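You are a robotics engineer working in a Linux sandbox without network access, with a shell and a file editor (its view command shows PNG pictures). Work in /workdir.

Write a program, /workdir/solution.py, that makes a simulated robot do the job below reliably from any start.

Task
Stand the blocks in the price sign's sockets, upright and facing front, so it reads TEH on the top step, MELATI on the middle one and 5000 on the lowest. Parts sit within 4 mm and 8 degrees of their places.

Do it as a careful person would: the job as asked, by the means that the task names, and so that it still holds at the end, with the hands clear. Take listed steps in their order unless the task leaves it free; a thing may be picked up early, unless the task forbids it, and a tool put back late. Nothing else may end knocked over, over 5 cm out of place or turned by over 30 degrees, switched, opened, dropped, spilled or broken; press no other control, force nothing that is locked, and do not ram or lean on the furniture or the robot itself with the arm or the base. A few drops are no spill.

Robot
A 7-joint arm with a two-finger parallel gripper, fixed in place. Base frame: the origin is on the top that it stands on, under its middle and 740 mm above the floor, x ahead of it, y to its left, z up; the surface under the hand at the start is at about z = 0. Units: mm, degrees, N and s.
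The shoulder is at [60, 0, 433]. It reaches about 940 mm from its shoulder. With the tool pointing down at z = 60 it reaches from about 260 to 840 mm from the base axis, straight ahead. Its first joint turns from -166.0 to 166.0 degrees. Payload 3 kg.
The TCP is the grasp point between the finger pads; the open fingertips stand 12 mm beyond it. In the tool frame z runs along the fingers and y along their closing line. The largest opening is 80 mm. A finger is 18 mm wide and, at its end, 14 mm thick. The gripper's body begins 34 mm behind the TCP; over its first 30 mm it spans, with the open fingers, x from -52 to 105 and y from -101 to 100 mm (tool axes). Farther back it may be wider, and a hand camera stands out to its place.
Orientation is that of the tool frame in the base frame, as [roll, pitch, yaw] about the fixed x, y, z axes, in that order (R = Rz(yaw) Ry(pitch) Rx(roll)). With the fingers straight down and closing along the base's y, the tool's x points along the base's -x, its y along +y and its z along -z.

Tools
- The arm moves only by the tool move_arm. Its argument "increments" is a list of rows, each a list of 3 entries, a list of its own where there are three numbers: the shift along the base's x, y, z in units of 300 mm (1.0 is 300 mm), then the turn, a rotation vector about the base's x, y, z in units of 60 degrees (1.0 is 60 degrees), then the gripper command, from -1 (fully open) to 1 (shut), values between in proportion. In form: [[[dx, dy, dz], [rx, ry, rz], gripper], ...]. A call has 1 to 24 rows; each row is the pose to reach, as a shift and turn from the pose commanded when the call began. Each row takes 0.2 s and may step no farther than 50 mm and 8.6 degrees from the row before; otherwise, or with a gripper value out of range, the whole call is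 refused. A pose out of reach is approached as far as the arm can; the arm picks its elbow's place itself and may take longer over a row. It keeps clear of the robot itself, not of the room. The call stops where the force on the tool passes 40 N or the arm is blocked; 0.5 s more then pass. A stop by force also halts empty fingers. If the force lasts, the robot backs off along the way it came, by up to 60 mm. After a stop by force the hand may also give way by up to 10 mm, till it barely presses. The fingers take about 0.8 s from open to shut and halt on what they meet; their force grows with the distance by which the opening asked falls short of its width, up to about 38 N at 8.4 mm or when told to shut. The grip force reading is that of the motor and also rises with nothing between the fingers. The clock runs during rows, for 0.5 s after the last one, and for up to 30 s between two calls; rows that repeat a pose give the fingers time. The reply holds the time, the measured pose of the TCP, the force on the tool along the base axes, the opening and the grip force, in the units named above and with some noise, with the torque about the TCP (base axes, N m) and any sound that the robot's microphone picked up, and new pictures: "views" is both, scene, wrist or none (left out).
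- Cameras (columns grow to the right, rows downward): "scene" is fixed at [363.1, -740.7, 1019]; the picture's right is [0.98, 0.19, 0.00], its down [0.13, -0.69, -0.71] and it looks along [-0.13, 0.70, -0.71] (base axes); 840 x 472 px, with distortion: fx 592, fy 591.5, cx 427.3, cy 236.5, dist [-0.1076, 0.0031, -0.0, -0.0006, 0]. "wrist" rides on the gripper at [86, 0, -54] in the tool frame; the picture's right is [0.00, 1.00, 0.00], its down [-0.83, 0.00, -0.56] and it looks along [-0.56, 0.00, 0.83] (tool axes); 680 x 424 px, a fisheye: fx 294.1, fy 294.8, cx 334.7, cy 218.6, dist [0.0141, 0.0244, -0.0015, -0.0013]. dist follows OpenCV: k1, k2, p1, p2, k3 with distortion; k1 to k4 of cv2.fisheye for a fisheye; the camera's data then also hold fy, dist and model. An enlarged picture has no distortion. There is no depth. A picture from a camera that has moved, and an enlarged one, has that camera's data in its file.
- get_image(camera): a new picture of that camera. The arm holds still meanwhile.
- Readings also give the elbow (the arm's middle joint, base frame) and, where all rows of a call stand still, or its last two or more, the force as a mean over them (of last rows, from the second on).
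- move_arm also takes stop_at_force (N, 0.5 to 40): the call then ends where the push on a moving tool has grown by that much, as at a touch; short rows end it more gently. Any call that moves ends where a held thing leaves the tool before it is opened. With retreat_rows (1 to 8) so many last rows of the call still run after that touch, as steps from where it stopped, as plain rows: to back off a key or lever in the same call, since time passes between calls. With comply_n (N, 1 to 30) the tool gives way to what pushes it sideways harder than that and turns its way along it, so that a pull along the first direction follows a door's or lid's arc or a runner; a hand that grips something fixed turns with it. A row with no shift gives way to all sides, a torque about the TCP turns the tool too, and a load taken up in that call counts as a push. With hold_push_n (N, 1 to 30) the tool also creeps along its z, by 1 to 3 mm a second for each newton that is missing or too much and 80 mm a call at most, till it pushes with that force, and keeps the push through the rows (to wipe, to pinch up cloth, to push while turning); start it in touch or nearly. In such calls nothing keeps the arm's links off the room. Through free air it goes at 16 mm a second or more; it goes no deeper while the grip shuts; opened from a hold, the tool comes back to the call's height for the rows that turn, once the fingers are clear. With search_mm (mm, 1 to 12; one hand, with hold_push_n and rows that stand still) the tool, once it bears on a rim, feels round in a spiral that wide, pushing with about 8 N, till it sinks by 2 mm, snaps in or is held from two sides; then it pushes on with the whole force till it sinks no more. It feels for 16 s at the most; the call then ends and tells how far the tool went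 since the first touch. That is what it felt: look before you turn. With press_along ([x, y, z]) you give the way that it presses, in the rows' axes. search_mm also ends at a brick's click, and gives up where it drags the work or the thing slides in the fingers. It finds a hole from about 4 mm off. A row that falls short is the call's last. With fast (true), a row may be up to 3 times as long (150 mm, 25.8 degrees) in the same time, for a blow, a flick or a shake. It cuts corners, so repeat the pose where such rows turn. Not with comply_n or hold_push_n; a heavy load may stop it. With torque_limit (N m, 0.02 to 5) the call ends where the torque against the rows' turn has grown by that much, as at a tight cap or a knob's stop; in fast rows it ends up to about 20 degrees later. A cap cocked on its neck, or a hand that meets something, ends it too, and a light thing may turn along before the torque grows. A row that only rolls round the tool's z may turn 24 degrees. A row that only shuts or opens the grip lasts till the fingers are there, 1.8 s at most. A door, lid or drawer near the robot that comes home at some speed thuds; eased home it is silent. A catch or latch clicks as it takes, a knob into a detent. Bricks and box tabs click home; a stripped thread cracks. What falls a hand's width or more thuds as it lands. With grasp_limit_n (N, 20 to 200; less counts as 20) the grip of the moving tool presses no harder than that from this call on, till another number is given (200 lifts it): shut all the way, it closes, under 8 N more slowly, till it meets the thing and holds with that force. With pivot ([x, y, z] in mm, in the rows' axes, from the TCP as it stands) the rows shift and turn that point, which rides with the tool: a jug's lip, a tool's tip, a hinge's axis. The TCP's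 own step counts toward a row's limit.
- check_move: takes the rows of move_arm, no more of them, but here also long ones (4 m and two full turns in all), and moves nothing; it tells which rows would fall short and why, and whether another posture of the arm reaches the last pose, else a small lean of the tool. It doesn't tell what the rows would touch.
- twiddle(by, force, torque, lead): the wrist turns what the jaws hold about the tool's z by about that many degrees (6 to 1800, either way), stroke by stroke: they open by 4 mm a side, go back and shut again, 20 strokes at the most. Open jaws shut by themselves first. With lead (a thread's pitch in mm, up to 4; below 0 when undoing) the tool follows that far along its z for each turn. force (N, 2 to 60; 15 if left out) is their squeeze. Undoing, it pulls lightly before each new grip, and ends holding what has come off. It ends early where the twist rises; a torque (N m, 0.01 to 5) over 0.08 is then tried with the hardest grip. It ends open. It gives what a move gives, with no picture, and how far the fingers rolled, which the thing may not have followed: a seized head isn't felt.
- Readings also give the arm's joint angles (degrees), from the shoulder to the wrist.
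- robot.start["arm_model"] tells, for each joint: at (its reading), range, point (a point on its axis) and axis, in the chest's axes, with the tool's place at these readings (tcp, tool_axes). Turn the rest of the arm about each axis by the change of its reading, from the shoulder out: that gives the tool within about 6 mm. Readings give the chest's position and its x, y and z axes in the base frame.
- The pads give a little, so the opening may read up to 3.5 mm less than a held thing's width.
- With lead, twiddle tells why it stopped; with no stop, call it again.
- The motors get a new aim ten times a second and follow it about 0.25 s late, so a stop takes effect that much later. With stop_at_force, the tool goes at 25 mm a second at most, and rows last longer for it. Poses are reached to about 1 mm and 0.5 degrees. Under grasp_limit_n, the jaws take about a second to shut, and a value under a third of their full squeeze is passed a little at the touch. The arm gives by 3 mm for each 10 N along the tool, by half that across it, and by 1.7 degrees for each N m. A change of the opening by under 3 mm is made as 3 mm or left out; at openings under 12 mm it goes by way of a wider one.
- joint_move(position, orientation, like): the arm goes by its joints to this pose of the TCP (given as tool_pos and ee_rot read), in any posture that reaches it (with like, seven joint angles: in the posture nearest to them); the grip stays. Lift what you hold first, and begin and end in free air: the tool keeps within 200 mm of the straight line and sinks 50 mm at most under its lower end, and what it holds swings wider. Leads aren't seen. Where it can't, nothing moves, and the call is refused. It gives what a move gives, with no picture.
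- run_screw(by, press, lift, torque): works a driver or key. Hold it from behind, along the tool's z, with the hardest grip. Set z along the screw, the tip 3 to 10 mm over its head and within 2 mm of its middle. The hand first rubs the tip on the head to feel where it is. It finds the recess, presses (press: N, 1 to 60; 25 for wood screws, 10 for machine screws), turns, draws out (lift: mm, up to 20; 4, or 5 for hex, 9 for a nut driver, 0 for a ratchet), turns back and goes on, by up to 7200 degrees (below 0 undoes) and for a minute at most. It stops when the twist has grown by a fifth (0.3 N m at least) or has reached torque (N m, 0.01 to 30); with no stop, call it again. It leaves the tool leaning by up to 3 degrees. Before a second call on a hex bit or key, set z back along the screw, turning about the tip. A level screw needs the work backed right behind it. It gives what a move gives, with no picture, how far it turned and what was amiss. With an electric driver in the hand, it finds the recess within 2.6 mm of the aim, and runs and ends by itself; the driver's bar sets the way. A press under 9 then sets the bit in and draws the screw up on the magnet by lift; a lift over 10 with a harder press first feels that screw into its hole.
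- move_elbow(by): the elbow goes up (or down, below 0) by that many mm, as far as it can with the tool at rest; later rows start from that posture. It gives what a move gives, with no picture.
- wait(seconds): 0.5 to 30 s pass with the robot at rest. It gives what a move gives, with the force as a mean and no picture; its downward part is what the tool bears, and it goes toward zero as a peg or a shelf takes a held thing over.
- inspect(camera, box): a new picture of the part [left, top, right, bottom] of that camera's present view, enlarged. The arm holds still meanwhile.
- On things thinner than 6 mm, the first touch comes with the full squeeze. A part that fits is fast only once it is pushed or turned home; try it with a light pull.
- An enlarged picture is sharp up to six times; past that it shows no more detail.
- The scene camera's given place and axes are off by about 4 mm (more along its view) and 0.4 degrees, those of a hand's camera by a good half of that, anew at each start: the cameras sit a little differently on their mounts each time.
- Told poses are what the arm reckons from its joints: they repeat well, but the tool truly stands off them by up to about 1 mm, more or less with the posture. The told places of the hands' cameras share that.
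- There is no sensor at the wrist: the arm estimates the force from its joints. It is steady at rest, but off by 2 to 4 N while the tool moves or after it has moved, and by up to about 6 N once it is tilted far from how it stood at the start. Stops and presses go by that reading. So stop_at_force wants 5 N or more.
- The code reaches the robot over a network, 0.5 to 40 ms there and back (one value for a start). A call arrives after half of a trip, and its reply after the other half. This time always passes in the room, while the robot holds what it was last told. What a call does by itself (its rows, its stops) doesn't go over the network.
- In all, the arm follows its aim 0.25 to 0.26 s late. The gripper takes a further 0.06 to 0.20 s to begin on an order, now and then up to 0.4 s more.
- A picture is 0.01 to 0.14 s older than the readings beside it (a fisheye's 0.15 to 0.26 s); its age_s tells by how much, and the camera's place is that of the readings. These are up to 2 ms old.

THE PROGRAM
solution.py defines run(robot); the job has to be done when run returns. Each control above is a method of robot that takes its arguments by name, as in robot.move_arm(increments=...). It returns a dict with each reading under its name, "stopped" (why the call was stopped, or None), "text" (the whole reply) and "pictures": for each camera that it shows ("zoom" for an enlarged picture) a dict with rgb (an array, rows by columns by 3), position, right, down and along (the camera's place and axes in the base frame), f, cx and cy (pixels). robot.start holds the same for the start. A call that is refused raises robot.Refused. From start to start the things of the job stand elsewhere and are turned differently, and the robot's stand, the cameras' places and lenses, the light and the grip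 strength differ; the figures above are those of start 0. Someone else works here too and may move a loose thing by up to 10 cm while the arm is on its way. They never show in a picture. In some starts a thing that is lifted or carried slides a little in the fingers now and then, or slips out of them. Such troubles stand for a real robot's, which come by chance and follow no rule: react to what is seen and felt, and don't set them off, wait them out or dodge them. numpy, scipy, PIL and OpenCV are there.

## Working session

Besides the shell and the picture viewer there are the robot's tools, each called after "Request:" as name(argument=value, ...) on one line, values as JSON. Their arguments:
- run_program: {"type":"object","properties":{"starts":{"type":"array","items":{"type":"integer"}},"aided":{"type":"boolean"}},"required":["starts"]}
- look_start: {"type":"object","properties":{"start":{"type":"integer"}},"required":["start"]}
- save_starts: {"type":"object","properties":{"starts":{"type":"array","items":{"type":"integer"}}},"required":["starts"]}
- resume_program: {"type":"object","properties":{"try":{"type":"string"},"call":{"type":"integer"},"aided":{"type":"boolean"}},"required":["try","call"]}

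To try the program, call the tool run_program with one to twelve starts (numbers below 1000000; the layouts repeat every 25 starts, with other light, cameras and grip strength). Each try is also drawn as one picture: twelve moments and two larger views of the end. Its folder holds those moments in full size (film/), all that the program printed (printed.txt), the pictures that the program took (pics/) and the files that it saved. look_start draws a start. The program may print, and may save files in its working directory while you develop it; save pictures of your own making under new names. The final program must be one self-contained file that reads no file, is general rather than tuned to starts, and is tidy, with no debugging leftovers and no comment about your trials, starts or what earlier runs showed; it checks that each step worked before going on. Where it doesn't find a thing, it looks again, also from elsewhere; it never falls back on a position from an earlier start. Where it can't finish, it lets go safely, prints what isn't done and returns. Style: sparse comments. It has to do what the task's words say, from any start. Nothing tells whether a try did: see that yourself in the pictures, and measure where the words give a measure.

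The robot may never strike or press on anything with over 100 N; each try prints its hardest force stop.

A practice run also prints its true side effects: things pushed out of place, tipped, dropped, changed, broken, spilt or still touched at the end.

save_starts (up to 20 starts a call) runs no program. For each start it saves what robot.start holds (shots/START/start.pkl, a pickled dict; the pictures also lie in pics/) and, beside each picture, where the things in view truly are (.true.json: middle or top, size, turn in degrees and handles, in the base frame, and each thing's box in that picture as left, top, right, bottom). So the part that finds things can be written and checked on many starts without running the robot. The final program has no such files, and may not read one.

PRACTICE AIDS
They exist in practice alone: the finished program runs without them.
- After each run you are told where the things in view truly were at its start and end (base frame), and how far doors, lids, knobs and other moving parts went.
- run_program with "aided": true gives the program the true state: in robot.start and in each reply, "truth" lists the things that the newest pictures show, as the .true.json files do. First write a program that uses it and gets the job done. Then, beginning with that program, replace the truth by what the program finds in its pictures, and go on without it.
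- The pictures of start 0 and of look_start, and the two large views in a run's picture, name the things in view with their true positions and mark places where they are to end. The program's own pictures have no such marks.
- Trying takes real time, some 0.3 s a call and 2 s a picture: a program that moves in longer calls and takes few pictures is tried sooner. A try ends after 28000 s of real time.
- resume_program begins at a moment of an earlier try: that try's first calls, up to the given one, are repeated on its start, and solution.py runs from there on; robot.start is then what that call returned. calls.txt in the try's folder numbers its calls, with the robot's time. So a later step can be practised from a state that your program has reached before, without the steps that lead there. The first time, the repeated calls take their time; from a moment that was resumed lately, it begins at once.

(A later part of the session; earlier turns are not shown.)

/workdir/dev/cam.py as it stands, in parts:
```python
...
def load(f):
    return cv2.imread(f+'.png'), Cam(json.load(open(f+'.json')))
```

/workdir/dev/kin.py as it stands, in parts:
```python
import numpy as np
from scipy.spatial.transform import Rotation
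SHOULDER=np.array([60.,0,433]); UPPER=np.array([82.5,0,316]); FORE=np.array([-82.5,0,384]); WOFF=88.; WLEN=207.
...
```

View /workdir/dev/t.png

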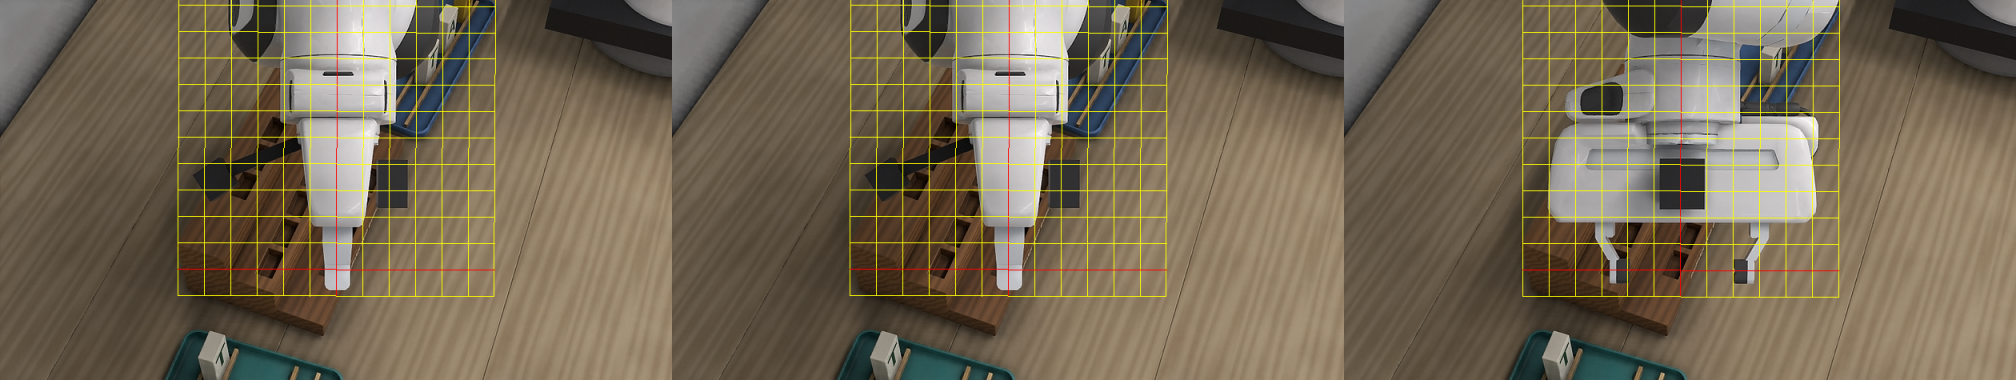

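```bash
cd /workdir; mkdir -p parts; cat > parts/a_geometry.py <<'E'
"""Sets the letter and number blocks into the sockets of the stepped price sign."""
import itertools

import cv2
import numpy as np
from scipy.optimize import linear_sum_assignment
from scipy.spatial.transform import Rotation

# Frames of blocks and stand: x in reading direction, y to the back, z up. Units: mm, degrees.
ROWS = ("5000", "MELATI", "TEH")  # lowest step first: the palm overhangs the steps above
BLOCK = np.array([15.0, 8.0, 27.0])  # half sizes
SOCKET = np.array([15.7, 8.7])
SOCKET_DEPTH = 12.0
SOCKET_PITCH = 38.0
STEP_LENGTH, STEP_DEPTH, STEP_RISE = 250.0, 50.0, 30.0
TRAY_FLOOR, TRAY_RIM = 4.0, 13.0
SOCKETS = [(glyph, row, np.array([(i - (len(word) - 1) / 2) * SOCKET_PITCH,
                                  STEP_DEPTH * row - 58.0, STEP_RISE * (row + 1)]))
           for row, word in enumerate(ROWS) for i, glyph in enumerate(word)]
UP = np.array([0.0, 0.0, 1.0])
CORNERS = np.array(list(itertools.product((-1.0, 1.0), repeat=3)))


class Trouble(Exception):
    """A step didn't work; look again and try anew."""


# ---------------------------------------------------------------- geometry

def rot(axis, degrees):
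    angle = np.radians(np.asarray(degrees, float))
    i, j = (axis + 1) % 3, (axis + 2) % 3
    R = np.zeros(angle.shape + (3, 3))
    R[..., axis, axis] = 1
    R[..., i, i] = R[..., j, j] = np.cos(angle)
    R[..., j, i] = np.sin(angle)
    R[..., i, j] = -np.sin(angle)
    return R


def frame(R=np.eye(3), p=(0, 0, 0)):
    R, p = np.asarray(R, float), np.asarray(p, float)
    T = np.zeros(np.broadcast_shapes(R.shape[:-2], p.shape[:-1]) + (4, 4))
    T[..., :3, :3], T[..., :3, 3], T[..., 3, 3] = R, p, 1
    return T


def inv(T):
    return np.linalg.inv(T)


def apply(T, points):
    return points @ np.swapaxes(T[..., :3, :3], -1, -2) + T[..., None, :3, 3]


def unit(v):
    return v / np.maximum(np.linalg.norm(v, axis=-1, keepdims=True), 1e-9)


def shifted(T, by):
    return frame(T[..., :3, :3], T[..., :3, 3] + by)


def nudged(T, change):
    """T shifted by change[:3] and turned about its own origin by the rotation vector change[3:]."""
    turn = Rotation.from_rotvec(change[..., 3:], degrees=True).as_matrix()
    return frame(turn @ T[..., :3, :3], T[..., :3, 3] + change[..., :3])


def difference(A, B):
    """The change that nudges B to A."""
    turn = Rotation.from_matrix(A[:3, :3] @ B[:3, :3].T).as_rotvec(degrees=True)
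    return np.r_[A[:3, 3] - B[:3, 3], turn]


def distance(A, B):
    return np.linalg.norm(A[..., :3, 3] - B[..., :3, 3], axis=-1)


def angle_between(a, b):
    return np.degrees(np.arccos(np.clip((unit(a) * unit(b)).sum(-1), -1, 1)))


def heading(v):
    return np.degrees(np.arctan2(v[1], v[0]))


def pointing_down(yaw, tilt=0.0, lean=0.0):
    return rot(2, yaw) @ rot(1, 180.0 + np.asarray(tilt)) @ rot(0, lean)


def box(low, high, T=np.eye(4)):
    low, high = np.array(low, float), np.array(high, float)
    return T @ frame(p=(low + high) / 2), np.abs(high - low) / 2


def stack(boxes):
    return (np.array([T for T, _ in boxes]).reshape(-1, 4, 4),
            np.array([half for _, half in boxes]).reshape(-1, 3))


def point_gap(points, T, half):
    local = np.einsum("...ij,...i->...j", T[..., :3, :3], points - T[..., :3, 3])
    over = np.abs(local) - half
    return np.linalg.norm(np.maximum(over, 0), axis=-1) + np.minimum(over.max(-1), 0)


def box_gap(TA, half_a, TB, half_b):
    """Gap between pairs of boxes along their best separating axis."""
    A, B = TA[:, :3, :3].transpose(0, 2, 1), TB[:, :3, :3].transpose(0, 2, 1)
    axes = np.concatenate([A, B, np.cross(A[:, :, None], B[:, None]).reshape(-1, 9, 3)], 1)
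    length = np.linalg.norm(axes, axis=-1)
    gap = (np.abs(axes @ (TA[:, :3, 3] - TB[:, :3, 3])[..., None])
           - np.abs(axes @ TA[:, :3, :3]) @ half_a[..., None]
           - np.abs(axes @ TB[:, :3, :3]) @ half_b[..., None])[..., 0]
    return np.where(length > 0.05, gap / np.maximum(length, 0.05), -np.inf).max(1)


def stand_boxes(T):
    return [box([-STEP_LENGTH / 2, STEP_DEPTH * (row - 1.5), 0],
                [STEP_LENGTH / 2, STEP_DEPTH * (row - 0.5), STEP_RISE * (row + 1)], T) for row in range(3)]


def seat(stand, socket):
    """Pose of a block that stands in this socket."""
    return stand @ frame(p=SOCKETS[socket][2] + (BLOCK[2] - SOCKET_DEPTH) * UP)

E
cat > parts/b_kinematics.py <<'E'

# ---------------------------------------------------------------- the robot's body

SHOULDER = np.array([60.0, 0.0, 433.0])
UPPER_ARM = np.array([82.5, 0.0, 316.0])
FOREARM = np.array([-82.5, 0.0, 384.0])
WRIST_TO_TCP = np.array([-88.0, 0.0, 207.0])
JOINT_RANGE = np.array([[-160, 160], [-95, 95], [-160, 160], [35, 171], [-160, 160], [-29, 125], [-204, 114]])
PLATE = box([-204, -136, 0], [144, 216, 100])
POLE = box([-210, 130, 100], [-126, 214, 1500])
TABLE = box([-2000, -2000, -100], [2000, 2000, 0])
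BODY_RADII = np.array([75, 62, 60, 60, 60, 60, 60, 60])
ARM_RADII = np.array([62, 62, 62, 60, 50, 35, 35, 50, 50, 48, 45])
OPEN = 80.0


def hand_boxes(opening):
    boxes = []
    for side in (1, -1):
        inner = side * opening / 2
        boxes += [box([-9, inner, -12], [9, inner + side * 14, 12]),
                  box([-11, inner + side * 2, -34], [11, inner + side * 27, -12])]
    return boxes + [box([-23, -101, -60], [23, 101, -34]), box([-32, -103, -112], [32, 103, -60]),
                    box([-52, -17, -82], [-28, 17, -45]), box([30, -7, -100], [90, 7, -68]),
                    box([-12, -13, -23], [12, 13, 0], frame(rot(1, -34), [86, 0, -54])),
                    box([-55, -104, -150], [55, 104, -112])]


def forward(q):
    """Tool pose, and the centres of balls that cover the trunk and the outer arm."""
    R1 = rot(2, q[..., 0])
    R3 = R1 @ rot(1, q[..., 1]) @ rot(2, q[..., 2])
    R5 = R3 @ rot(1, q[..., 3]) @ rot(2, q[..., 4])
    R6 = R5 @ rot(1, q[..., 5])
    elbow = SHOULDER + R3 @ UPPER_ARM
    wrist = elbow + R3 @ rot(1, q[..., 3]) @ FOREARM
    body = np.stack([SHOULDER + R @ np.array(v, float) for R, v in (
        (R1, [0, 0, -290]), (R1, [0, 0, -215]), (R1, [0, 0, -140]), (R1, [0, -40, -70]),
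        (R1, [0, -65, 0]), (R1, [0, 65, 0]), (R3, [0, 0, 100]), (R3, [0, 0, 190]))], -2)
    arm = np.stack([origin + R @ np.array(v, float) for origin, R, v in (
        (elbow, R3, [0, 55, 0]), (elbow, R3, [0, -55, 0]), (wrist, R5, [0, 0, -300]), (wrist, R5, [0, 0, -220]),
        (wrist, R5, [0, 45, -160]), (wrist, R5, [0, 80, -110]), (wrist, R5, [0, 90, -60]), (wrist, R5, [0, 75, 0]),
        (wrist, R5, [0, 0, 0]), (wrist, R6, [-88, 0, -35]), (wrist, R6, [-88, 0, 40]))], -2)
    return frame(R6 @ rot(2, q[..., 6]), wrist + R6 @ WRIST_TO_TCP), body, arm


def postures(T):
    """Joint angles that reach T, for a sweep of the last joint; NaN where there are none."""
    q7 = np.arange(JOINT_RANGE[6, 0], JOINT_RANGE[6, 1], 3.0)
    R6 = T[:3, :3] @ rot(2, -q7)
    reach = T[:3, 3] - R6 @ WRIST_TO_TCP - SHOULDER
    reach6 = np.einsum("nij,ni->nj", R6, reach)
    a, b = np.linalg.norm(UPPER_ARM), np.linalg.norm(FOREARM)
    straight = angle_between(UPPER_ARM, FOREARM)
    with np.errstate(invalid="ignore"):
        q4 = straight + np.degrees(np.arccos(((reach ** 2).sum(1) - a * a - b * b) / (2 * a * b)))
        reach4 = rot(1, -q4) @ UPPER_ARM + FOREARM
        spread = np.arccos(reach4[:, 2] / np.hypot(reach6[:, 0], reach6[:, 2]))
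    found = []
    for wrist, shoulder in itertools.product((1, -1), repeat=2):
        q6 = (np.degrees(wrist * spread - np.arctan2(reach6[:, 0], reach6[:, 2])) + 180) % 360 - 180
        reach5 = np.einsum("nij,nj->ni", rot(1, q6), reach6)
        q5 = (heading(reach4.T) - heading(reach5.T) + 180) % 360 - 180
        R3 = shoulder * R6 @ rot(1, -q6) @ rot(2, -q5) @ rot(1, -q4)
        q2 = shoulder * np.degrees(np.arccos(np.clip(shoulder * R3[:, 2, 2], -1, 1)))
        found.append(np.c_[heading(R3[:, :2, 2].T), q2, heading([-R3[:, 2, 0], R3[:, 2, 1]]), q4, q5, q6, q7])
    q = np.vstack(found)
    q[~((q >= JOINT_RANGE[:, 0]) & (q <= JOINT_RANGE[:, 1])).all(1)] = np.nan
    return q


def awkwardness(q):
    room = np.minimum(q - JOINT_RANGE[:, 0], JOINT_RANGE[:, 1] - q)
    return (3 * np.maximum(10 - room, 0).sum(-1) + 0.3 * np.abs(q[..., 2]) + 0.3 * np.abs(q[..., 4])
            + np.maximum(-q[..., 1] - 20, 0))


class Space:
    """Obstacles as boxes, and ways among them for the hand with what it holds."""

    FAR = 30.0

    def __init__(self, obstacles, opening, held=None):
        self.obstacles = stack(obstacles)
        self.hand = stack(hand_boxes(opening) + ([] if held is None else [(held, BLOCK)]))

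    def hand_gap(self, T):
        parts, halves = T[:, None] @ self.hand[0], self.hand[1]
        rough = point_gap(parts[:, :, None, :3, 3], *self.obstacles) - np.linalg.norm(halves, axis=1)[:, None]
        i, j, k = np.nonzero(rough < self.FAR)
        gap = np.full(len(T), self.FAR)
        np.minimum.at(gap, i, box_gap(parts[i, j], halves[j], self.obstacles[0][k], self.obstacles[1][k]))
        return gap

    def arm_gap(self, q):
        T, body, arm = forward(q)
        room = point_gap(arm[:, :, None], *self.obstacles).min(2) - ARM_RADII - 10
        hand = point_gap(body[:, :, None], (T[:, None] @ self.hand[0])[:, None], self.hand[1]).min(2) - BODY_RADII
        own = np.linalg.norm(body[:, :, None] - arm[:, None, 4:], axis=-1) - BODY_RADII[:, None] - ARM_RADII[4:]
        return np.minimum.reduce([room.min(1), hand.min(1), own.min((1, 2)), arm[:, 0, 2] - 380])

    def posture(self, poses, near):
        """Cost and joint angles at the first pose from which the arm also reaches the others."""
        q = np.array([postures(T) for T in poses])
        q = q[:, np.abs(q - q[0]).max((0, 2)) < 45]
        if q.size == 0:
            return np.inf, None
        gap = self.arm_gap(q.reshape(-1, 7)).reshape(q.shape[:2]).min(0)
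        cost = awkwardness(q).max(0) + 2 * np.maximum(25 - gap, 0) + 0.25 * np.linalg.norm(q[0] - near, axis=1)
        cost[gap < 3] = np.inf
        return cost.min(), q[0, cost.argmin()]

    def hop_is_clear(self, a, b):
        q = np.linspace(a, b, int(np.abs(b - a).max() / 2.5) + 3)
        T = forward(q)[0]
        p = T[:, :3, 3]
        astray = np.linalg.norm(p - np.linspace(p[0], p[-1], len(p)), axis=1).max()
        if astray > 150 or p[:, 2].min() < min(p[0, 2], p[-1, 2]) - 35:
            return False
        if angle_between(T[:, :3, 2], -UP).max() > angle_between(T[[0, -1], :3, 2], -UP).max() + 25:
            return False
        gap = np.minimum(self.hand_gap(T), self.arm_gap(q))
        need = np.minimum(gap[0] - 4 + 0.1 * distance(T, T[0]), gap[-1] - 4 + 0.1 * distance(T, T[-1]))
        return bool((gap >= np.minimum(need, 18)).all())

    def route(self, a, b):
        """Postures to go through from a to b, found lazily in a graph of raised postures."""
        if self.hop_is_clear(a, b):
            return [b]
        nodes = [a, b]
        for share, rise, out in itertools.product((0, 0.25, 0.5, 0.75, 1), (25, 70, 150), (0, 0.25, 0.6)):
            q = a + share * (b - a)
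            T = forward(q)[0]
            radial = (T[:3, 3] - SHOULDER) * [1, 1, 0]
            level = np.interp(share, [0, 1], forward(np.array([a, b]))[0][:, 2, 3])
            T = shifted(T, (level + rise - T[2, 3]) * UP + out * (430 * unit(radial) - radial))
            options = postures(T)
            options = options[np.isfinite(options[:, 0])]
            if len(options) and self.hand_gap(T[None])[0] > 12:
                cost = np.linalg.norm(options - q, axis=1) + 5 * np.maximum(20 - self.arm_gap(options), 0)
                nodes.append(options[cost.argmin()])
        nodes = np.array(nodes)
        length = np.linalg.norm(nodes[:, None] - nodes, axis=-1) + 20
        checked = set()
        while True:
            way = [1]
            before = dijkstra(length, indices=0, return_predecessors=True)[1]
            while way[0] > 0:
                way.insert(0, before[way[0]])
            if way[0] < 0:
                return None
            for i, j in zip(way, way[1:]):
                if (i, j) not in checked and not self.hop_is_clear(nodes[i], nodes[j]):
                    length[i, j] = 0
                    break
                checked.add((i, j))
            else:
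                return list(nodes[way[1:]])

E
sed -i 's/^from scipy.spatial.transform import Rotation/from scipy.sparse.csgraph import dijkstra\nfrom scipy.spatial.transform import Rotation/' parts/a_geometry.py
cat > dev/feas.py <<'E'
import pickle,time
exec(open('parts/a_geometry.py').read()+open('parts/b_kinematics.py').read())
np.set_printoptions(precision=0,suppress=True,linewidth=200)
L=pickle.load(open('dev/layouts.pkl','rb'))
home=np.array([0,10,0,130,0,40,0.])
def grasp(side,tilt,depth,dx=0): return frame(pointing_down(90-90*side,tilt),[dx,0,27-depth])
for s,th in L.items():
    st=[t for t in th if 'stand' in t['name']][0]; S=frame(rot(2,st['yaw']),[*st['centre'][:2],0])
    B=[frame(rot(2,t['yaw']),t['centre']) for t in th if 'block' in t['name']]
    t0=time.time(); msg=[]
    for i,T in enumerate(B):
        sp=Space([PLATE,POLE,TABLE]+stand_boxes(S)+[(b,BLOCK) for j,b in enumerate(B) if j!=i],28)
        res=None;why=set()
        for tilt,depth in [(t,d) for t in (0,10,-10,20,-20,30,-30,38) for d in (10,6)]:
            for side in (1,-1):
                P=T@grasp(side,tilt,depth); seg=np.array([shifted(P,h*UP) for h in (66,44,22,0)])
                g=sp.hand_gap(seg).min()
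                if g<3: why.add('hand'); continue
                c,q=sp.posture(seg[[0,3]],home)
                if c<np.inf: res=(tilt,depth,side,round(g),round(c),q); break
                why.add('ik')
            if res: break
        if res is None or res[0]!=0 or res[1]!=10 or res[4]>140: msg.append(f'   block {T[:2,3]} {res} {why}')
    for k in range(13):
        sp=Space([PLATE,POLE,TABLE]+stand_boxes(S),26); r=[]
        for side in (1,-1):
            P=seat(S,k)@grasp(side,0,10); seg=np.array([shifted(P,h*UP) for h in (66,44,22,0)])
            r.append((round(sp.hand_gap(seg).min()),sp.posture(seg[[0,3]],home)[0].__round__(0)))
        if min(a[0] for a in r)<4 or max(a[1] for a in r)>150: msg.append(f'   socket {k} {P[:2,3]} {r}')
    print(s,round(time.time()-t0,2)); print('\n'.join(msg))
E
python3 dev/feas.py | grep -v '^$'
```

```text
0 0.19
1 0.18
2 0.18
   block [ 234. -132.] (10, 10, -1, 6, 84, array([  -5.,   22.,  -38.,  161., -123.,   -4.,   36.])) {'hand'}
   block [ 194. -174.] None {'hand'}
3 0.18
   socket 3 [225. 220.] [(-4, np.float64(80.0)), (-4, np.float64(71.0))]
4 0.18
   block [ 233. -137.] (20, 10, -1, 6, 89, array([  29.,   37.,  -60.,  160., -112.,  -13.,   36.])) {'hand'}
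   block [ 195. -181.] None {'hand'}
5 0.18
   block [ 236. -125.] (20, 10, -1, 6, 90, array([  31.,   36.,  -59.,  160., -115.,  -12.,   39.])) {'hand'}
   block [791. 304.] (10, 10, 1, 19, 54, array([  22.,   66.,    1.,   64.,    1.,   40., -192.])) {'ik'}
   block [ 200. -171.] None {'hand'}
6 0.18
   socket 11 [351. 204.] [(20, np.float64(151.0)), (20, np.float64(29.0))]
7 0.21
   block [247. 129.] None {'hand'}
   block [350. 730.] (10, 10, 1, 19, 59, array([  63.,   65.,    7.,   67.,   -6.,   39., -192.])) {'ik'}
   block [275. 799.] (20, 10, 1, 14, 75, array([  68.,   72.,   11.,   58.,  -13.,   31., -183.])) {'ik'}
   block [359. 787.] (30, 6, 1, 7, 89, array([  58.,   73.,   16.,   61.,  -12.,   19., -192.])) {'ik', 'hand'}
8 0.18
9 0.21
   block [767. 421.] (20, 10, 1, 14, 55, array([  27.,   70.,    6.,   61.,  -13.,   30., -168.])) {'ik'}
   block [805. 345.] (20, 10, 1, 14, 53, array([  23.,   69.,    2.,   62.,   -3.,   29., -180.])) {'ik'}
10 0.19
   block [768. 358.] (10, 10, 1, 19, 53, array([  28.,   66.,   -2.,   63.,    3.,   40., -186.])) {'ik'}
   block [ 226. -141.] None {'hand'}
   block [811. 285.] (10, 10, 1, 19, 57, array([  17.,   69.,    6.,   58.,   -5.,   43., -189.])) {'ik'}
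   block [ 190. -186.] None {'hand'}
11 0.22
   block [785. 300.] (10, 10, 1, 19, 53, array([  20.,   64.,    3.,   67.,   -2.,   38., -186.])) {'ik'}
   block [795. 402.] (30, 6, 1, 7, 67, array([  23.,   71.,    8.,   63.,  -17.,   17., -171.])) {'ik', 'hand'}
   block [836. 328.] (30, 6, 1, 7, 85, array([  16.,   72.,   10.,   61.,  -11.,   18., -183.])) {'ik', 'hand'}
   block [ 214. -132.] None {'hand'}
12 0.19
   block [753. 405.] (10, 10, 1, 19, 64, array([  24.,   70.,    9.,   57.,   -8.,   44., -195.])) {'ik'}
   block [815. 347.] (20, 10, 1, 14, 174, array([  13.,   75.,   20.,   54.,  -15.,   36., -201.])) {'ik'}
   block [ 232. -122.] (10, 10, -1, 5, 86, array([  -3.,   22.,  -38.,  161., -125.,   -4.,   42.])) {'hand'}
13 0.18
   block [246.  34.] None {'hand'}
14 0.19
   socket 1 [246. 211.] [(-1, np.float64(75.0)), (-1, np.float64(64.0))]
   socket 2 [243. 173.] [(-4, np.float64(79.0)), (-4, np.float64(83.0))]
   socket 3 [239. 135.] [(-4, np.float64(81.0)), (-4, np.float64(80.0))]
15 0.18
   socket 3 [197. 234.] [(-3, np.float64(83.0)), (-3, np.float64(76.0))]
16 0.19
   block [759. 358.] (10, 10, 1, 19, 52, array([  27.,   64.,   -0.,   67.,    1.,   39., -186.])) {'ik'}
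   block [805. 286.] (10, 10, 1, 19, 54, array([  19.,   68.,    2.,   61.,   -0.,   42., -192.])) {'ik'}
   block [ 201. -184.] None {'hand'}
17 0.18
18 0.19
   block [258. 764.] (10, 10, 1, 19, 56, array([  75.,   65.,    0.,   65.,    2.,   40., -189.])) {'ik'}
   block [342. 754.] (10, 10, 1, 19, 64, array([  64.,   70.,    8.,   56.,   -7.,   44., -192.])) {'ik'}
19 0.21
   block [354. 730.] (10, 10, 1, 19, 64, array([  62.,   65.,    9.,   66.,   -7.,   40., -195.])) {'ik'}
   block [275. 796.] (20, 10, 1, 14, 63, array([  69.,   71.,    9.,   60.,   -7.,   30., -189.])) {'ik'}
   block [360. 788.] (30, 6, 1, 7, 107, array([  56.,   74.,   19.,   59.,  -15.,   20., -195.])) {'ik', 'hand'}
20 0.17
   block [ 203. -135.] None {'hand'}
   block [ 166. -179.] None {'hand'}
21 0.17
   block [ 116. -240.] (10, 10, 1, 3, 79, array([-33.,  17., -29., 165.,  97.,  18.,   3.])) {'hand'}
   block [ 796. -268.] (0, 6, 1, 28, 111, array([ -27.,   72.,   13.,   51.,  -14.,   59., -192.])) {'ik'}
   block [ 792. -352.] (20, 10, 1, 14, 78, array([ -44.,   72.,   27.,   64.,  -27.,   32., -195.])) {'ik'}
22 0.18
   block [ 245. -142.] (10, 10, -1, 5, 79, array([ -47.,   15.,   -2.,  165., -109.,    9.,    0.])) {'hand'}
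   block [792. 327.] (-10, 10, -1, 19, 48, array([ 17.,  71.,  11.,  55.,  -5.,  47., -39.])) {'ik'}
   block [ 216. -193.] (30, 10, 1, 4, 48, array([-55.,  15.,  -2., 163.,  60.,  31.,   3.])) {'hand'}
23 0.18
   socket 1 [248. -78.] [(3, np.float64(100.0)), (3, np.float64(99.0))]
   socket 2 [ 248. -116.] [(2, np.float64(81.0)), (2, np.float64(81.0))]
   socket 3 [ 247. -154.] [(2, np.float64(80.0)), (2, np.float64(78.0))]
24 0.17
   block [ 813. -240.] (10, 10, 1, 19, 67, array([ -28.,   67.,   15.,   64.,  -14.,   42., -195.])) {'ik'}
   block [ 816. -324.] (20, 10, 1, 14, 102, array([ -37.,   73.,   21.,   58.,  -15.,   34., -204.])) {'ik'}
   block [  93. -238.] None {'hand'}
```

```bash
cd /workdir; cat > dev/log.py <<'E'

# ---- development only: records every call
import pickle as _pk, time as _tm
class _Log:
    def __init__(s, robot):
        s._r = robot; s.start = robot.start; s.Refused = robot.Refused; s.calls = [('start', {}, robot.start)]; s.n = 0
    def __getattr__(s, name):
        f = getattr(s._r, name)
        def call(**kw):
            s.n += 1
            try:
                r = f(**kw)
            except s.Refused as e:
                print('   REFUSED', name, e); raise
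            s.calls.append((name, kw, r))
            if r.get('stopped') or 'sound' in r['text']:
                print('   [%d] %s t=%s STOPPED: %s' % (s.n, name, r.get('t'), r.get('stopped')), [l for l in r['text'].split('\n') if 'sound' in l])
            return r
        return call
_run = run
def run(robot):
    global LOG
    LOG = _Log(robot); t0 = _tm.time(); c0 = _tm.process_time()
    try:
        _run(LOG)
    finally:
        print('real %.0f s, cpu %.0f s' % (_tm.time() - t0, _tm.process_time() - c0))
        for _, _, r in LOG.calls:
            for p in r.get('pictures', {}).values():
                p['png'] = cv2.imencode('.png', p.pop('rgb'))[1]
        _pk.dump(LOG.calls, open('log.pkl', 'wb'))
E
cat > dev/exp3.py <<'E'
np.set_printoptions(precision=2,suppress=True,linewidth=200)
class Arm:
    def __init__(s, robot):
        s.robot=robot; s.state=robot.start; s.opening=OPEN
        c=robot.start['pictures']['wrist']
        s.mount=inv(s.pose)@frame(np.array([c['right'],c['down'],c['along']]).T,c['position'])
    @property
    def pose(s): return frame(Rotation.from_euler('xyz',s.state['ee_rot'],degrees=True).as_matrix(),s.state['tool_pos'])
    @property
    def q(s): return np.array(s.state['joint angles'])
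    def line(s,T,step=20,rest=1,**kw):
        d=difference(T,s.pose); n=int(max(1,np.ceil(np.linalg.norm(d[:3])/step),np.ceil(np.linalg.norm(d[3:])/8)))
        rows=[[list(d[:3]*f/300),list(d[3:]*f/60),1-s.opening/40] for f in list(np.arange(1,n+1)/n)+[1]*rest]
        s.state=s.robot.move_arm(increments=rows,**kw); return difference(s.pose,T)
    def grip(s,o,**kw):
        s.opening=o; s.state=s.robot.move_arm(increments=[[[0,0,0],[0,0,0],1-o/40]],**kw)
    def travel(s,space,q):
        way=space.route(s.q,q)
        if way is None: print('NO ROUTE'); raise Trouble
        for w in way:
            T=forward(w)[0]; t0=s.state['t']; dq=np.abs(w-s.q).max()
            s.state=s.robot.joint_move(position=T[:3,3].tolist(),orientation=Rotation.from_matrix(T[:3,:3]).as_euler('xyz',degrees=True).tolist(),like=w.tolist())
            print('  hop dq %.0f dt %.1f'%(dq,s.state['t']-t0),'err',difference(s.pose,T),'qerr %.1f'%np.abs(s.q-w).max(),w.round())
            if s.state['stopped']: raise Trouble
    def snap(s,tag,box=None):
        r=s.robot.get_image(camera='wrist') if box is None else s.robot.inspect(camera='wrist',box=box)
        r['tag']=tag; r['state']={k:v for k,v in s.state.items() if k!='pictures'}
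        return r
def grasp(side,tilt,depth,dx=0): return frame(pointing_down(90-90*side,tilt),[dx,0,27-depth])
def run(robot):
    a=Arm(robot); th={}
    def note(r):
        for t in r['truth']:
            if 'tray' in t['name'] or 'stand' in t['name'] or 'shirt' in t['name']: th[t['name']]=t
        return r
    note(robot.start)
    fixed=[PLATE,POLE,TABLE]
    sp=Space(fixed+[box([-1000,-1000,0],[1000,1000,150])],OPEN)
    for az in (10,60,-45):
        T=frame(pointing_down(az,15),SHOULDER*[1,1,0]+rot(2,az)@[370,0,430]); c,q=sp.posture([T],a.q); a.travel(sp,q); a.line(T); note(a.snap('survey'))
    P=lambda t,z=0: frame(rot(2,t['yaw']),[*t['centre'][:2],z])
    def model():
        S=P(th['stepped sign stand']); B=[]
        for n,rows in (('teal letter tray',('L0E ','5M0T')),('blue letter tray',(' TA0','HI E'))):
            for j,w in enumerate(rows):
                for i,g in enumerate(w):
                    if g!=' ': B.append([g,P(th[n])@frame(p=[(i-1.5)*58,(j-.5)*85,31])])
        return S,B
    S,B=model()
    sh=th['green t-shirt']['centre']; fixed.append(box([sh[0]-80,sh[1]-80,0],[sh[0]+80,sh[1]+80,110]))
    def space(o,skip=None,held=None): return Space(fixed+stand_boxes(S)+[(b[1],BLOCK) for b in B if b is not skip],o,held)
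    def goto(cands,tag):
        sp=space(a.opening); best=min(((*sp.posture([T],a.q),T) for T in cands if sp.hand_gap(T[None])[0]>10),key=lambda x:x[0])
        a.travel(sp,best[1]); a.line(best[2]); note(a.snap(tag)); note(a.snap(tag+'zoom',[170,20,500,300]))
    for name,z,yaws in (('teal letter tray',30,(90,)),('stepped sign stand',60,(90,)),('stepped sign stand',60,(0,180)),('blue letter tray',30,(90,))):
        T0=P(th[name],z); c=[]
        for y in yaws:
            for t in (0,10,20,-15,-30):
                for back in (0,50,100):
                    R=T0[:3,:3]@pointing_down(y,t); cam=T0[:3,3]+rot(2,th[name]['yaw']+y)@[-100-back,0,240]
                    c.append(frame(R,cam-R@a.mount[:3,3]))
        goto(c,name)
    a.grip(32)
    for k,(g,row,_) in enumerate(SOCKETS[:8]):
        best=None
        for b in B:
            if b[0]!=g or len(b)>2: continue
            for side in (1,-1):
                for tilt in (0,10,-10,20):
                    G=grasp(side,tilt,9); seg=np.array([shifted(b[1]@G,h*UP) for h in (66,44,22,0)]); seg2=np.array([shifted(seat(S,k)@G,h*UP) for h in (62,44,22,4)])
                    sp=space(32,b)
                    if min(sp.hand_gap(seg).min(),sp.hand_gap(seg2).min())<2: continue
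                    c,q=sp.posture(seg[[0,3]],a.q)
                    if q is None: continue
                    c2,q2=sp.posture(seg2[[0,3]],q); c+=c2+abs(tilt)*5+(side>0)*60
                    if c<np.inf and (best is None or c<best[0]): best=(c,b,G,seg,seg2,q,q2,side,tilt)
        if best is None: print('no plan',k); continue
        c,b,G,seg,seg2,q,q2,side,tilt=best
        print('== socket',k,g,'side',side,tilt,b[1][:3,3],'call',LOG.n)
        a.travel(space(32),q); print('  hover',a.line(seg[2]@frame(p=[0,0,-12]))); r=a.snap('hover')
        tb=min((t for t in r['truth'] if 'block' in t['name']),key=lambda t:np.linalg.norm(t['centre']-b[1][:3,3]))
        print('  truth',tb['centre'],tb['yaw']); 
        if np.linalg.norm(tb['centre']-b[1][:3,3])>3: print('MOVED',[(t['name'],t['centre'],t.get('yaw')) for t in r['truth']]); return
        print('  down',a.line(seg[3],step=12),a.state['wrist_force']); G0=inv(a.pose)@b[1]
        a.grip(0); print('  grip',a.state['grip_width'],a.state['grasp_force'],a.state['wrist_force'],a.state['t'])
        print('  up',a.line(seg[0]),a.state['grip_width']); a.snap('held'); a.snap('heldzoom',[265,150,405,380])
        a.travel(space(16,b,inv(G)),q2); print('  over',a.line(seg2[0]),a.state['grip_width']); a.snap('over')
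        if a.state['grip_width']<8: print('LOST'); return
        low=shifted(seg2[3],11*UP)
        for i in range(3): print('  low',a.line(low,step=15))
        a.snap('low'); a.snap('lowzoom',[235,110,435,380]); f0=a.state['wrist_force']
        print('  insert',a.line(shifted(seg2[3],-3*UP),step=2,rest=0,stop_at_force=6),f0,a.state['wrist_force'])
        if a.pose[2,3]>seg2[3][2,3]+3:
            p0=a.pose
            a.state=robot.move_arm(increments=[[[0,0,0],[0,0,0],1]]*2,hold_push_n=8,search_mm=4,press_along=[0,0,-1])
            print('  search',difference(a.pose,seg2[3]),a.state['text'])
        a.snap('in'); a.grip(30); a.line(seg2[0]); r=a.snap('placed'); b[1]=seat(S,k); b.append(1)
        tb=min((t for t in r['truth'] if 'block' in t['name']),key=lambda t:np.linalg.norm(t['centre']-b[1][:3,3]))
        print('  placed',tb['centre'],tb['yaw'],tb['tilt'],b[1][:3,3],[(t['centre'],t['yaw']) for t in r['truth'] if 'stand' in t['name']])
        a.grip(32)
E
cat parts/a_geometry.py parts/b_kinematics.py dev/exp3.py dev/log.py > solution.py
```

```text
(no output)
```

Request:
run_program(starts=[0], aided=true)

```text
start 0: the program crashed; ended at 11 s after 9 calls; force stops 0; side effects: none; picture: runs/006_start0/film.png
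truly, at the start (base frame, mm): stepped sign stand middle [315.0, 190.0, 45.0], turned -90.0 degrees; letter block middle [251.0, -78.0, 31.0], turned -87.0 degrees; letter block middle [244.0, 452.0, 31.0], turned -94.0 degrees; letter block middle [333.0, -16.0, 31.0], turned -87.0 degrees; letter block middle [333.0, 503.0, 31.0], turned -94.0 degrees; letter block middle [341.0, -190.0, 31.0], turned -87.0 degrees; letter block middle [252.0, 568.0, 31.0], turned -94.0 degrees; letter block middle [253.0, -136.0, 31.0], turned -87.0 degrees; letter block middle [324.0, 388.0, 31.0], turned -94.0 degrees; letter block middle [336.0, -74.0, 31.0], turned -87.0 degrees; number block middle [337.0, 561.0, 31.0], turned -94.0 degrees; number block middle [248.0, 510.0, 31.0], turned -94.0 degrees; number block middle [256.0, -194.0, 31.0], turned -87.0 degrees; number block middle [329.0, 446.0, 31.0], turned -94.0 degrees; teal letter tray middle [291.0, 478.0, 7.0], turned -94.0 degrees; green t-shirt middle [267.0, 753.0, 37.0], its own corners (two of the hem, then the upper outer ends) [[257.0, 669.0, 2.0], [239.0, 759.0, 2.0], [368.0, 769.0, 1.0], [192.0, 695.0, 1.0]], the middle of its top edge [336.0, 840.0, 7.0], 17% lying open
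truly, at the end (base frame, mm): stepped sign stand middle [315.0, 190.0, 45.0], turned -90.0 degrees; letter block middle [251.0, -78.0, 31.0], turned -87.0 degrees; letter block middle [244.0, 452.0, 31.0], turned -94.0 degrees; letter block middle [333.0, -16.0, 31.0], turned -87.0 degrees; letter block middle [333.0, 503.0, 31.0], turned -94.0 degrees; letter block middle [341.0, -190.0, 31.0], turned -87.0 degrees; letter block middle [253.0, -136.0, 31.0], turned -87.0 degrees; letter block middle [324.0, 388.0, 31.0], turned -94.0 degrees; letter block middle [336.0, -74.0, 31.0], turned -87.0 degrees; number block middle [256.0, -194.0, 31.0], turned -87.0 degrees; number block middle [329.0, 446.0, 31.0], turned -94.0 degrees
  hop dq 62 dt 2.2 err [ 0.32 -0.75 -0.3   0.24 -0.26 -0.15] qerr 0.4 [ 10. -22.   0. 139.   0.  77.   0.]
  hop dq 50 dt 2.2 err [-0.7  -0.03 -0.1   0.04 -0.13 -0.07] qerr 1.8 [ 60. -22.   0. 139.   0.  77.   0.]
  hop dq 103 dt 3.7 err [ 0.07 -0.17 -0.7   0.07 -0.21  0.15] qerr 0.3 [-45. -22.   0. 139.   0.  77.   0.]
real 14 s, cpu 0 s
Traceback (most recent call last):
  File "solution.py", line 412, in run
    _run(LOG)
    ~~~~^^^^^
  File "solution.py", line 336, in run
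    S,B=model()
        ~~~~~^^
  File "solution.py", line 334, in model
    if g!=' ': B.append([g,P(th[n])@frame(p=[(i-1.5)*58,(j-.5)*85,31])])
                             ~~^^^
KeyError: 'blue letter tray'
```

```bash
cd /workdir; cat > dev/mktruth.py <<'E'
import pickle, numpy as np
exec(open('parts/a_geometry.py').read())
L=pickle.load(open('dev/layouts.pkl','rb')); out={}
for s,th in L.items():
    st=[t for t in th if 'stand' in t['name']][0]
    B=[t for t in th if 'block' in t['name']]; C=np.array([t['centre'] for t in B])
    ax=np.linalg.svd(C-C.mean(0))[2][0]; u=(C-C.mean(0))@ax; o=np.argsort(u); cut=np.diff(u[o]).argmax()+1
    d={'stepped sign stand':dict(centre=st['centre'][:2],yaw=st['yaw'])}
    for g in (o[:cut],o[cut:]):
        n,rows=('teal letter tray',('L0E ','5M0T')) if len(g)==7 else ('blue letter tray',(' TA0','HI E'))
        loc=np.array([[(i-1.5)*58,(j-.5)*85,31] for j,w in enumerate(rows) for i,c in enumerate(w) if c!=' '])
        yaw=B[g[0]]['yaw']
        for it in range(3):
            R=rot(2,yaw); p=C[g].mean(0)-R@loc.mean(0); W=loc@R.T+p
            m=np.linalg.norm(W[:,None]-C[g],axis=2).argmin(1); a=(W-W.mean(0))[:,:2]; b=(C[g][m]-C[g].mean(0))[:,:2]
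            yaw+=np.degrees(np.arctan2((a[:,0]*b[:,1]-a[:,1]*b[:,0]).sum(),(a*b).sum()))
        assert np.abs(W-C[g][m]).max()<1.2,(s,W-C[g][m])
        d[n]=dict(centre=[round(float(x),2) for x in p[:2]],yaw=round(float(yaw),2))
    out[s]=d
open('dev/truth.py','w').write('TRUTH='+repr(out)+'\n')
E
python3 dev/mktruth.py && python3 - <<'E'
s=open('/workdir/dev/exp3.py').read()
s=s.replace("    P=lambda t,z=0","    c0=th['stepped sign stand']['centre'][:2]; th={**min(TRUTH.values(),key=lambda d:np.linalg.norm(np.subtract(d['stepped sign stand']['centre'],c0))),**{k:v for k,v in th.items() if 'shirt' in k}}\n    note=lambda r:r\n    P=lambda t,z=0")
s=s.replace("sh=th['green t-shirt']['centre']","sh=th.get('green t-shirt',{'centre':(P(th['teal letter tray'])@[-280,0,0,1])[:3]})['centre']")
open('/workdir/dev/exp3.py','w').write(s)
E
cat parts/a_geometry.py parts/b_kinematics.py dev/truth.py dev/exp3.py dev/log.py > solution.py
```

```text
(no output)
```

Request:
run_program(starts=[0], aided=true)

```text
start 0: the program crashed; ended at 87 s after 86 calls; force stops 0; side effects: sign block10 is still touched; picture: runs/007_start0/film.png
truly, at the start (base frame, mm): stepped sign stand middle [315.0, 190.0, 45.0], turned -90.0 degrees; letter block middle [251.0, -78.0, 31.0], turned -87.0 degrees; letter block middle [244.0, 452.0, 31.0], turned -94.0 degrees; letter block middle [333.0, -16.0, 31.0], turned -87.0 degrees; letter block middle [333.0, 503.0, 31.0], turned -94.0 degrees; letter block middle [341.0, -190.0, 31.0], turned -87.0 degrees; letter block middle [252.0, 568.0, 31.0], turned -94.0 degrees; letter block middle [253.0, -136.0, 31.0], turned -87.0 degrees; letter block middle [324.0, 388.0, 31.0], turned -94.0 degrees;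 letter block middle [336.0, -74.0, 31.0], turned -87.0 degrees; number block middle [337.0, 561.0, 31.0], turned -94.0 degrees; number block middle [248.0, 510.0, 31.0], turned -94.0 degrees; number block middle [256.0, -194.0, 31.0], turned -87.0 degrees; number block middle [329.0, 446.0, 31.0], turned -94.0 degrees; teal letter tray middle [291.0, 478.0, 7.0], turned -94.0 degrees; green t-shirt middle [267.0, 753.0, 37.0], its own corners (two of the hem, then the upper outer ends) [[257.0, 669.0, 2.0], [239.0, 759.0, 2.0], [368.0, 769.0, 1.0], [192.0, 695.0, 1.0]], the middle of its top edge [336.0, 840.0, 7.0], 17% lying open
truly, at the end (base frame, mm): stepped sign stand middle [315.0, 190.0, 45.0], turned -90.0 degrees; letter block middle [251.0, -78.0, 31.0], turned -87.0 degrees; letter block middle [244.0, 452.0, 31.0], turned -94.0 degrees; letter block middle [333.0, -16.0, 31.0], turned -87.0 degrees; letter block middle [333.0, 503.0, 31.0], turned -94.0 degrees; letter block middle [341.0, -190.0, 31.0], turned -87.0 degrees; letter block middle [253.0, -136.0, 31.0], turned -87.0 degrees; letter block middle [324.0, 388.0, 31.0], turned -94.0 degrees; letter block middle [336.0, -74.0, 31.0], turned -87.0 degrees; number block middle [257.0, 247.0, 41.0], turned -90.0 degrees; number block middle [329.0, 280.0, 175.0], turned -90.0 degrees; number block middle [256.0, -194.0, 31.0], turned -87.0 degrees; number block middle [257.0, 209.0, 41.0], turned -90.0 degrees; teal letter tray middle [291.0, 478.0, 7.0], turned -94.0 degrees; blue letter tray middle [297.0, -105.0, 7.0], turned -87.0 degrees
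  0.1   0.6  -0.   -0.   -0.25] [-0.7, -1.1, 0.3]
  grip 16.0 37.7 [-0.8, -0.9, 0.4] 60.0
  up [-0.44  0.1   0.4  -0.   -0.   -0.25] 16.0
  hop dq 18 dt 1.5 err [ 0.06  0.09  0.41  0.3   0.06 -0.15] qerr 0.8 [ 57.  13.  -3. 145.  -6.  21. -27.]
  hop dq 26 dt 1.6 err [-0.6 -0.3 -0.2 -0.   0.  -0.1] qerr 0.4 [ 49.  14. -10. 171. -30.  -5. -21.]
  over [ 0.   0.   0.  -0.1 -0.1 -0.2] 16.0
  low [ 0.7  0.9  0.  -0.  -0.   0.3]
  low [ 0.2  0.   0.2 -0.1  0.  -0.2]
  low [-1.   0.   0.   0.2  0.1  0.2]
  insert [ 0.5 -0.5 -0.4  0.2  0.1  0.2] [0.3, 0.2, -1.3] [1.4, -0.2, -1.0]
  placed [257.0, 209.0, 41.0] -90.0 0 [257. 209.  45.] [([315.0, 190.0, 45.0], -90.0)]
== socket 2 0 side -1 0 [248.08 509.84  31.  ] call 75
  hop dq 32 dt 2.7 err [-0.16 -0.59 -0.11 -0.05 -0.09  0.11] qerr 1.7 [ 65.  24.  -3. 139.  -7.  18. -18.]
  hop dq 13 dt 1.1 err [ 0.02 -0.44  0.5  -0.22 -0.28 -0.05] qerr 1.5 [ 69.  33.   1. 126.  -1.  21. -15.]
  hover [ 0.32  0.06 -0.7   0.32  0.28  0.05]
  truth [248.0, 510.0, 31.0] -94.0
  down [-0.18  0.76  0.5  -0.18  0.21  0.05] [0.4, 0.9, -1.1]
  grip 16.0 38.5 [0.4, 0.8, -0.8] 83.0
  up [-0.18 -0.44  0.2   0.07 -0.41  0.05] 16.0
  hop dq 34 dt 2.0 err [ 0.08  0.1   0.62 -0.1  -0.02  0.12] qerr 0.6 [ 52.   5. -10. 161. -37.   8. -12.]
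   REFUSED joint_move it found no way there; nothing moved
real 144 s, cpu 3 s
Traceback (most recent call last):
  File "solution.py", line 415, in run
    _run(LOG)
    ~~~~^^^^^
  File "solution.py", line 377, in run
    a.travel(space(16,b,inv(G)),q2); print('  over',a.line(seg2[0]),a.state['grip_width']); a.snap('over')
    ~~~~~~~~^^^^^^^^^^^^^^^^^^^^^^^
  File "solution.py", line 310, in travel
    s.state=s.robot.joint_move(position=T[:3,3].tolist(),orientation=Rotation.from_matrix(T[:3,:3]).as_euler('xyz',degrees=True).tolist(),like=w.tolist())
            ~~~~~~~~~~~~~~~~~~^^^^^^^^^^^^^^^^^^^^^^^^^^^^^^^^^^^^^^^^^^^^^^^^^^^^^^^^^^^^^^^^^^^^^^^^^^^^^^^^^^^^^^^^^^^^^^^^^^^^^^^^^^^^^^^^^^^^^^^^^^^^
  File "solution.py", line 402, in call
    r = f(**kw)
Refused: it found no way there; nothing moved
```

```bash
cd /workdir; ls runs | tail -1; head -c 9000 runs/$(ls runs | tail -1)/printed.txt
```

```text
007_start0
  hop dq 62 dt 2.2 err [ 0.32 -0.75 -0.3   0.24 -0.26 -0.15] qerr 0.4 [ 10. -22.   0. 139.   0.  77.   0.]
  hop dq 50 dt 2.2 err [-0.7  -0.03 -0.1   0.04 -0.13 -0.07] qerr 1.8 [ 60. -22.   0. 139.   0.  77.   0.]
  hop dq 103 dt 3.7 err [ 0.07 -0.17 -0.7   0.07 -0.21  0.15] qerr 0.3 [-45. -22.   0. 139.   0.  77.   0.]
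  hop dq 52 dt 3.2 err [ 0.26  0.23  0.71 -0.06  0.1  -0.35] qerr 4.1 [  7.  -4.   4. 135.  -1.  57.  36.]
  hop dq 58 dt 2.9 err [ 0.66 -0.55  0.1  -0.21 -0.18 -0.25] qerr 1.1 [ 61.  17.   5. 133.  -3.  31.  72.]
  hop dq 51 dt 2.7 err [ 0.13  0.55 -0.44 -0.09  0.1   0.13] qerr 0.3 [ 34.  -9.   3. 165.  19.  42.  21.]
  hop dq 51 dt 2.1 err [-0.25  0.43 -0.34  0.   -0.09  0.33] qerr 3.2 [ 43.  -9.  -7. 166. -28.  39. -30.]
  hop dq 126 dt 3.8 err [ 0.06  0.48  0.16  0.1  -0.1  -0.07] qerr 0.8 [ -45.   -8.   -1.  163. -142.  -18.   96.]
== socket 0 5 side -1 0 [337.14 561.38  31.  ] call 27
  hop dq 98 dt 3.4 err [-0.27  0.8   0.22 -0.02 -0.07  0.15] qerr 0.3 [ 36.  26.  -1. 129. -44.  14.  15.]
  hop dq 42 dt 1.8 err [-0.34  0.82  0.2  -0.18  0.21 -0.05] qerr 0.9 [ 63.  42.   1. 108.  -2.  30. -21.]
  hover [ 0.26 -0.28 -0.3  -0.02 -0.3  -0.15]
  truth [337.0, 561.0, 31.0] -94.0
  down [-0.04 -0.08 -0.4   0.11  0.09  0.35] [-0.2, -2.1, 0.4]
  grip 16.0 37.9 [-0.2, -2.0, 0.8] 38.9
  up [-0.04 -0.28  0.4   0.21  0.08 -0.25] 16.0
  hop dq 16 dt 1.4 err [ 0.47  0.4   0.47  0.17  0.16 -0.06] qerr 0.8 [ 57.  31.   3. 124.  -3.  25. -24.]
  hop dq 44 dt 1.9 err [ 0.4 -0.1  0.2 -0.  -0.1 -0.3] qerr 1.8 [ 52.  14.   0. 168.   1.  -2. -39.]
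  over [-0.3  0.4 -0.1  0.  -0.1  0.2] 16.0
  low [-0.3  0.  -0.3  0.  -0.1  0.2]
  low [ 0.6  0.1  0.5 -0.1  0.4 -0.3]
  low [-0.4 -0.2 -0.7  0.  -0.1  0.2]
  insert [-0.1  0.1  0.4  0.  -0.1  0.2] [0.4, -1.1, -1.1] [-1.0, 0.2, 0.6]
  placed [257.0, 247.0, 41.0] -90.0 0 [257. 247.  45.] [([315.0, 190.0, 45.0], -90.0)]
== socket 1 0 side -1 0 [328.54 445.7   31.  ] call 51
  hop dq 24 dt 1.8 err [ 0.11  0.15 -0.19 -0.18  0.18  0.17] qerr 1.5 [ 58.  21.  -1. 143.   0.  15. -30.]
  hop dq 12 dt 1.1 err [-0.14  0.7  -0.1  -0.19  0.11  0.25] qerr 1.3 [ 59.  31.  -0. 131.   0.  18. -27.]
  hover [ 0.06 -0.4  -0.5  -0.   -0.   -0.25]
  truth [329.0, 446.0, 31.0] -94.0
  down [ 0.16  0.1   0.6  -0.   -0.   -0.25] [-0.7, -1.1, 0.3]
  grip 16.0 37.7 [-0.8, -0.9, 0.4] 60.0
  up [-0.44  0.1   0.4  -0.   -0.   -0.25] 16.0
  hop dq 18 dt 1.5 err [ 0.06  0.09  0.41  0.3   0.06 -0.15] qerr 0.8 [ 57.  13.  -3. 145.  -6.  21. -27.]
  hop dq 26 dt 1.6 err [-0.6 -0.3 -0.2 -0.   0.  -0.1] qerr 0.4 [ 49.  14. -10. 171. -30.  -5. -21.]
  over [ 0.   0.   0.  -0.1 -0.1 -0.2] 16.0
  low [ 0.7  0.9  0.  -0.  -0.   0.3]
  low [ 0.2  0.   0.2 -0.1  0.  -0.2]
  low [-1.   0.   0.   0.2  0.1  0.2]
  insert [ 0.5 -0.5 -0.4  0.2  0.1  0.2] [0.3, 0.2, -1.3] [1.4, -0.2, -1.0]
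  placed [257.0, 209.0, 41.0] -90.0 0 [257. 209.  45.] [([315.0, 190.0, 45.0], -90.0)]
== socket 2 0 side -1 0 [248.08 509.84  31.  ] call 75
  hop dq 32 dt 2.7 err [-0.16 -0.59 -0.11 -0.05 -0.09  0.11] qerr 1.7 [ 65.  24.  -3. 139.  -7.  18. -18.]
  hop dq 13 dt 1.1 err [ 0.02 -0.44  0.5  -0.22 -0.28 -0.05] qerr 1.5 [ 69.  33.   1. 126.  -1.  21. -15.]
  hover [ 0.32  0.06 -0.7   0.32  0.28  0.05]
  truth [248.0, 510.0, 31.0] -94.0
  down [-0.18  0.76  0.5  -0.18  0.21  0.05] [0.4, 0.9, -1.1]
  grip 16.0 38.5 [0.4, 0.8, -0.8] 83.0
  up [-0.18 -0.44  0.2   0.07 -0.41  0.05] 16.0
  hop dq 34 dt 2.0 err [ 0.08  0.1   0.62 -0.1  -0.02  0.12] qerr 0.6 [ 52.   5. -10. 161. -37.   8. -12.]
   REFUSED joint_move it found no way there; nothing moved
real 144 s, cpu 3 s
Traceback (most recent call last):
  File "solution.py", line 415, in run
    _run(LOG)
    ~~~~^^^^^
  File "solution.py", line 377, in run
    a.travel(space(16,b,inv(G)),q2); print('  over',a.line(seg2[0]),a.state['grip_width']); a.snap('over')
    ~~~~~~~~^^^^^^^^^^^^^^^^^^^^^^^
  File "solution.py", line 310, in travel
    s.state=s.robot.joint_move(position=T[:3,3].tolist(),orientation=Rotation.from_matrix(T[:3,:3]).as_euler('xyz',degrees=True).tolist(),like=w.tolist())
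            ~~~~~~~~~~~~~~~~~~^^^^^^^^^^^^^^^^^^^^^^^^^^^^^^^^^^^^^^^^^^^^^^^^^^^^^^^^^^^^^^^^^^^^^^^^^^^^^^^^^^^^^^^^^^^^^^^^^^^^^^^^^^^^^^^^^^^^^^^^^^^^
  File "solution.py", line 402, in call
    r = f(**kw)
Refused: it found no way there; nothing moved
```

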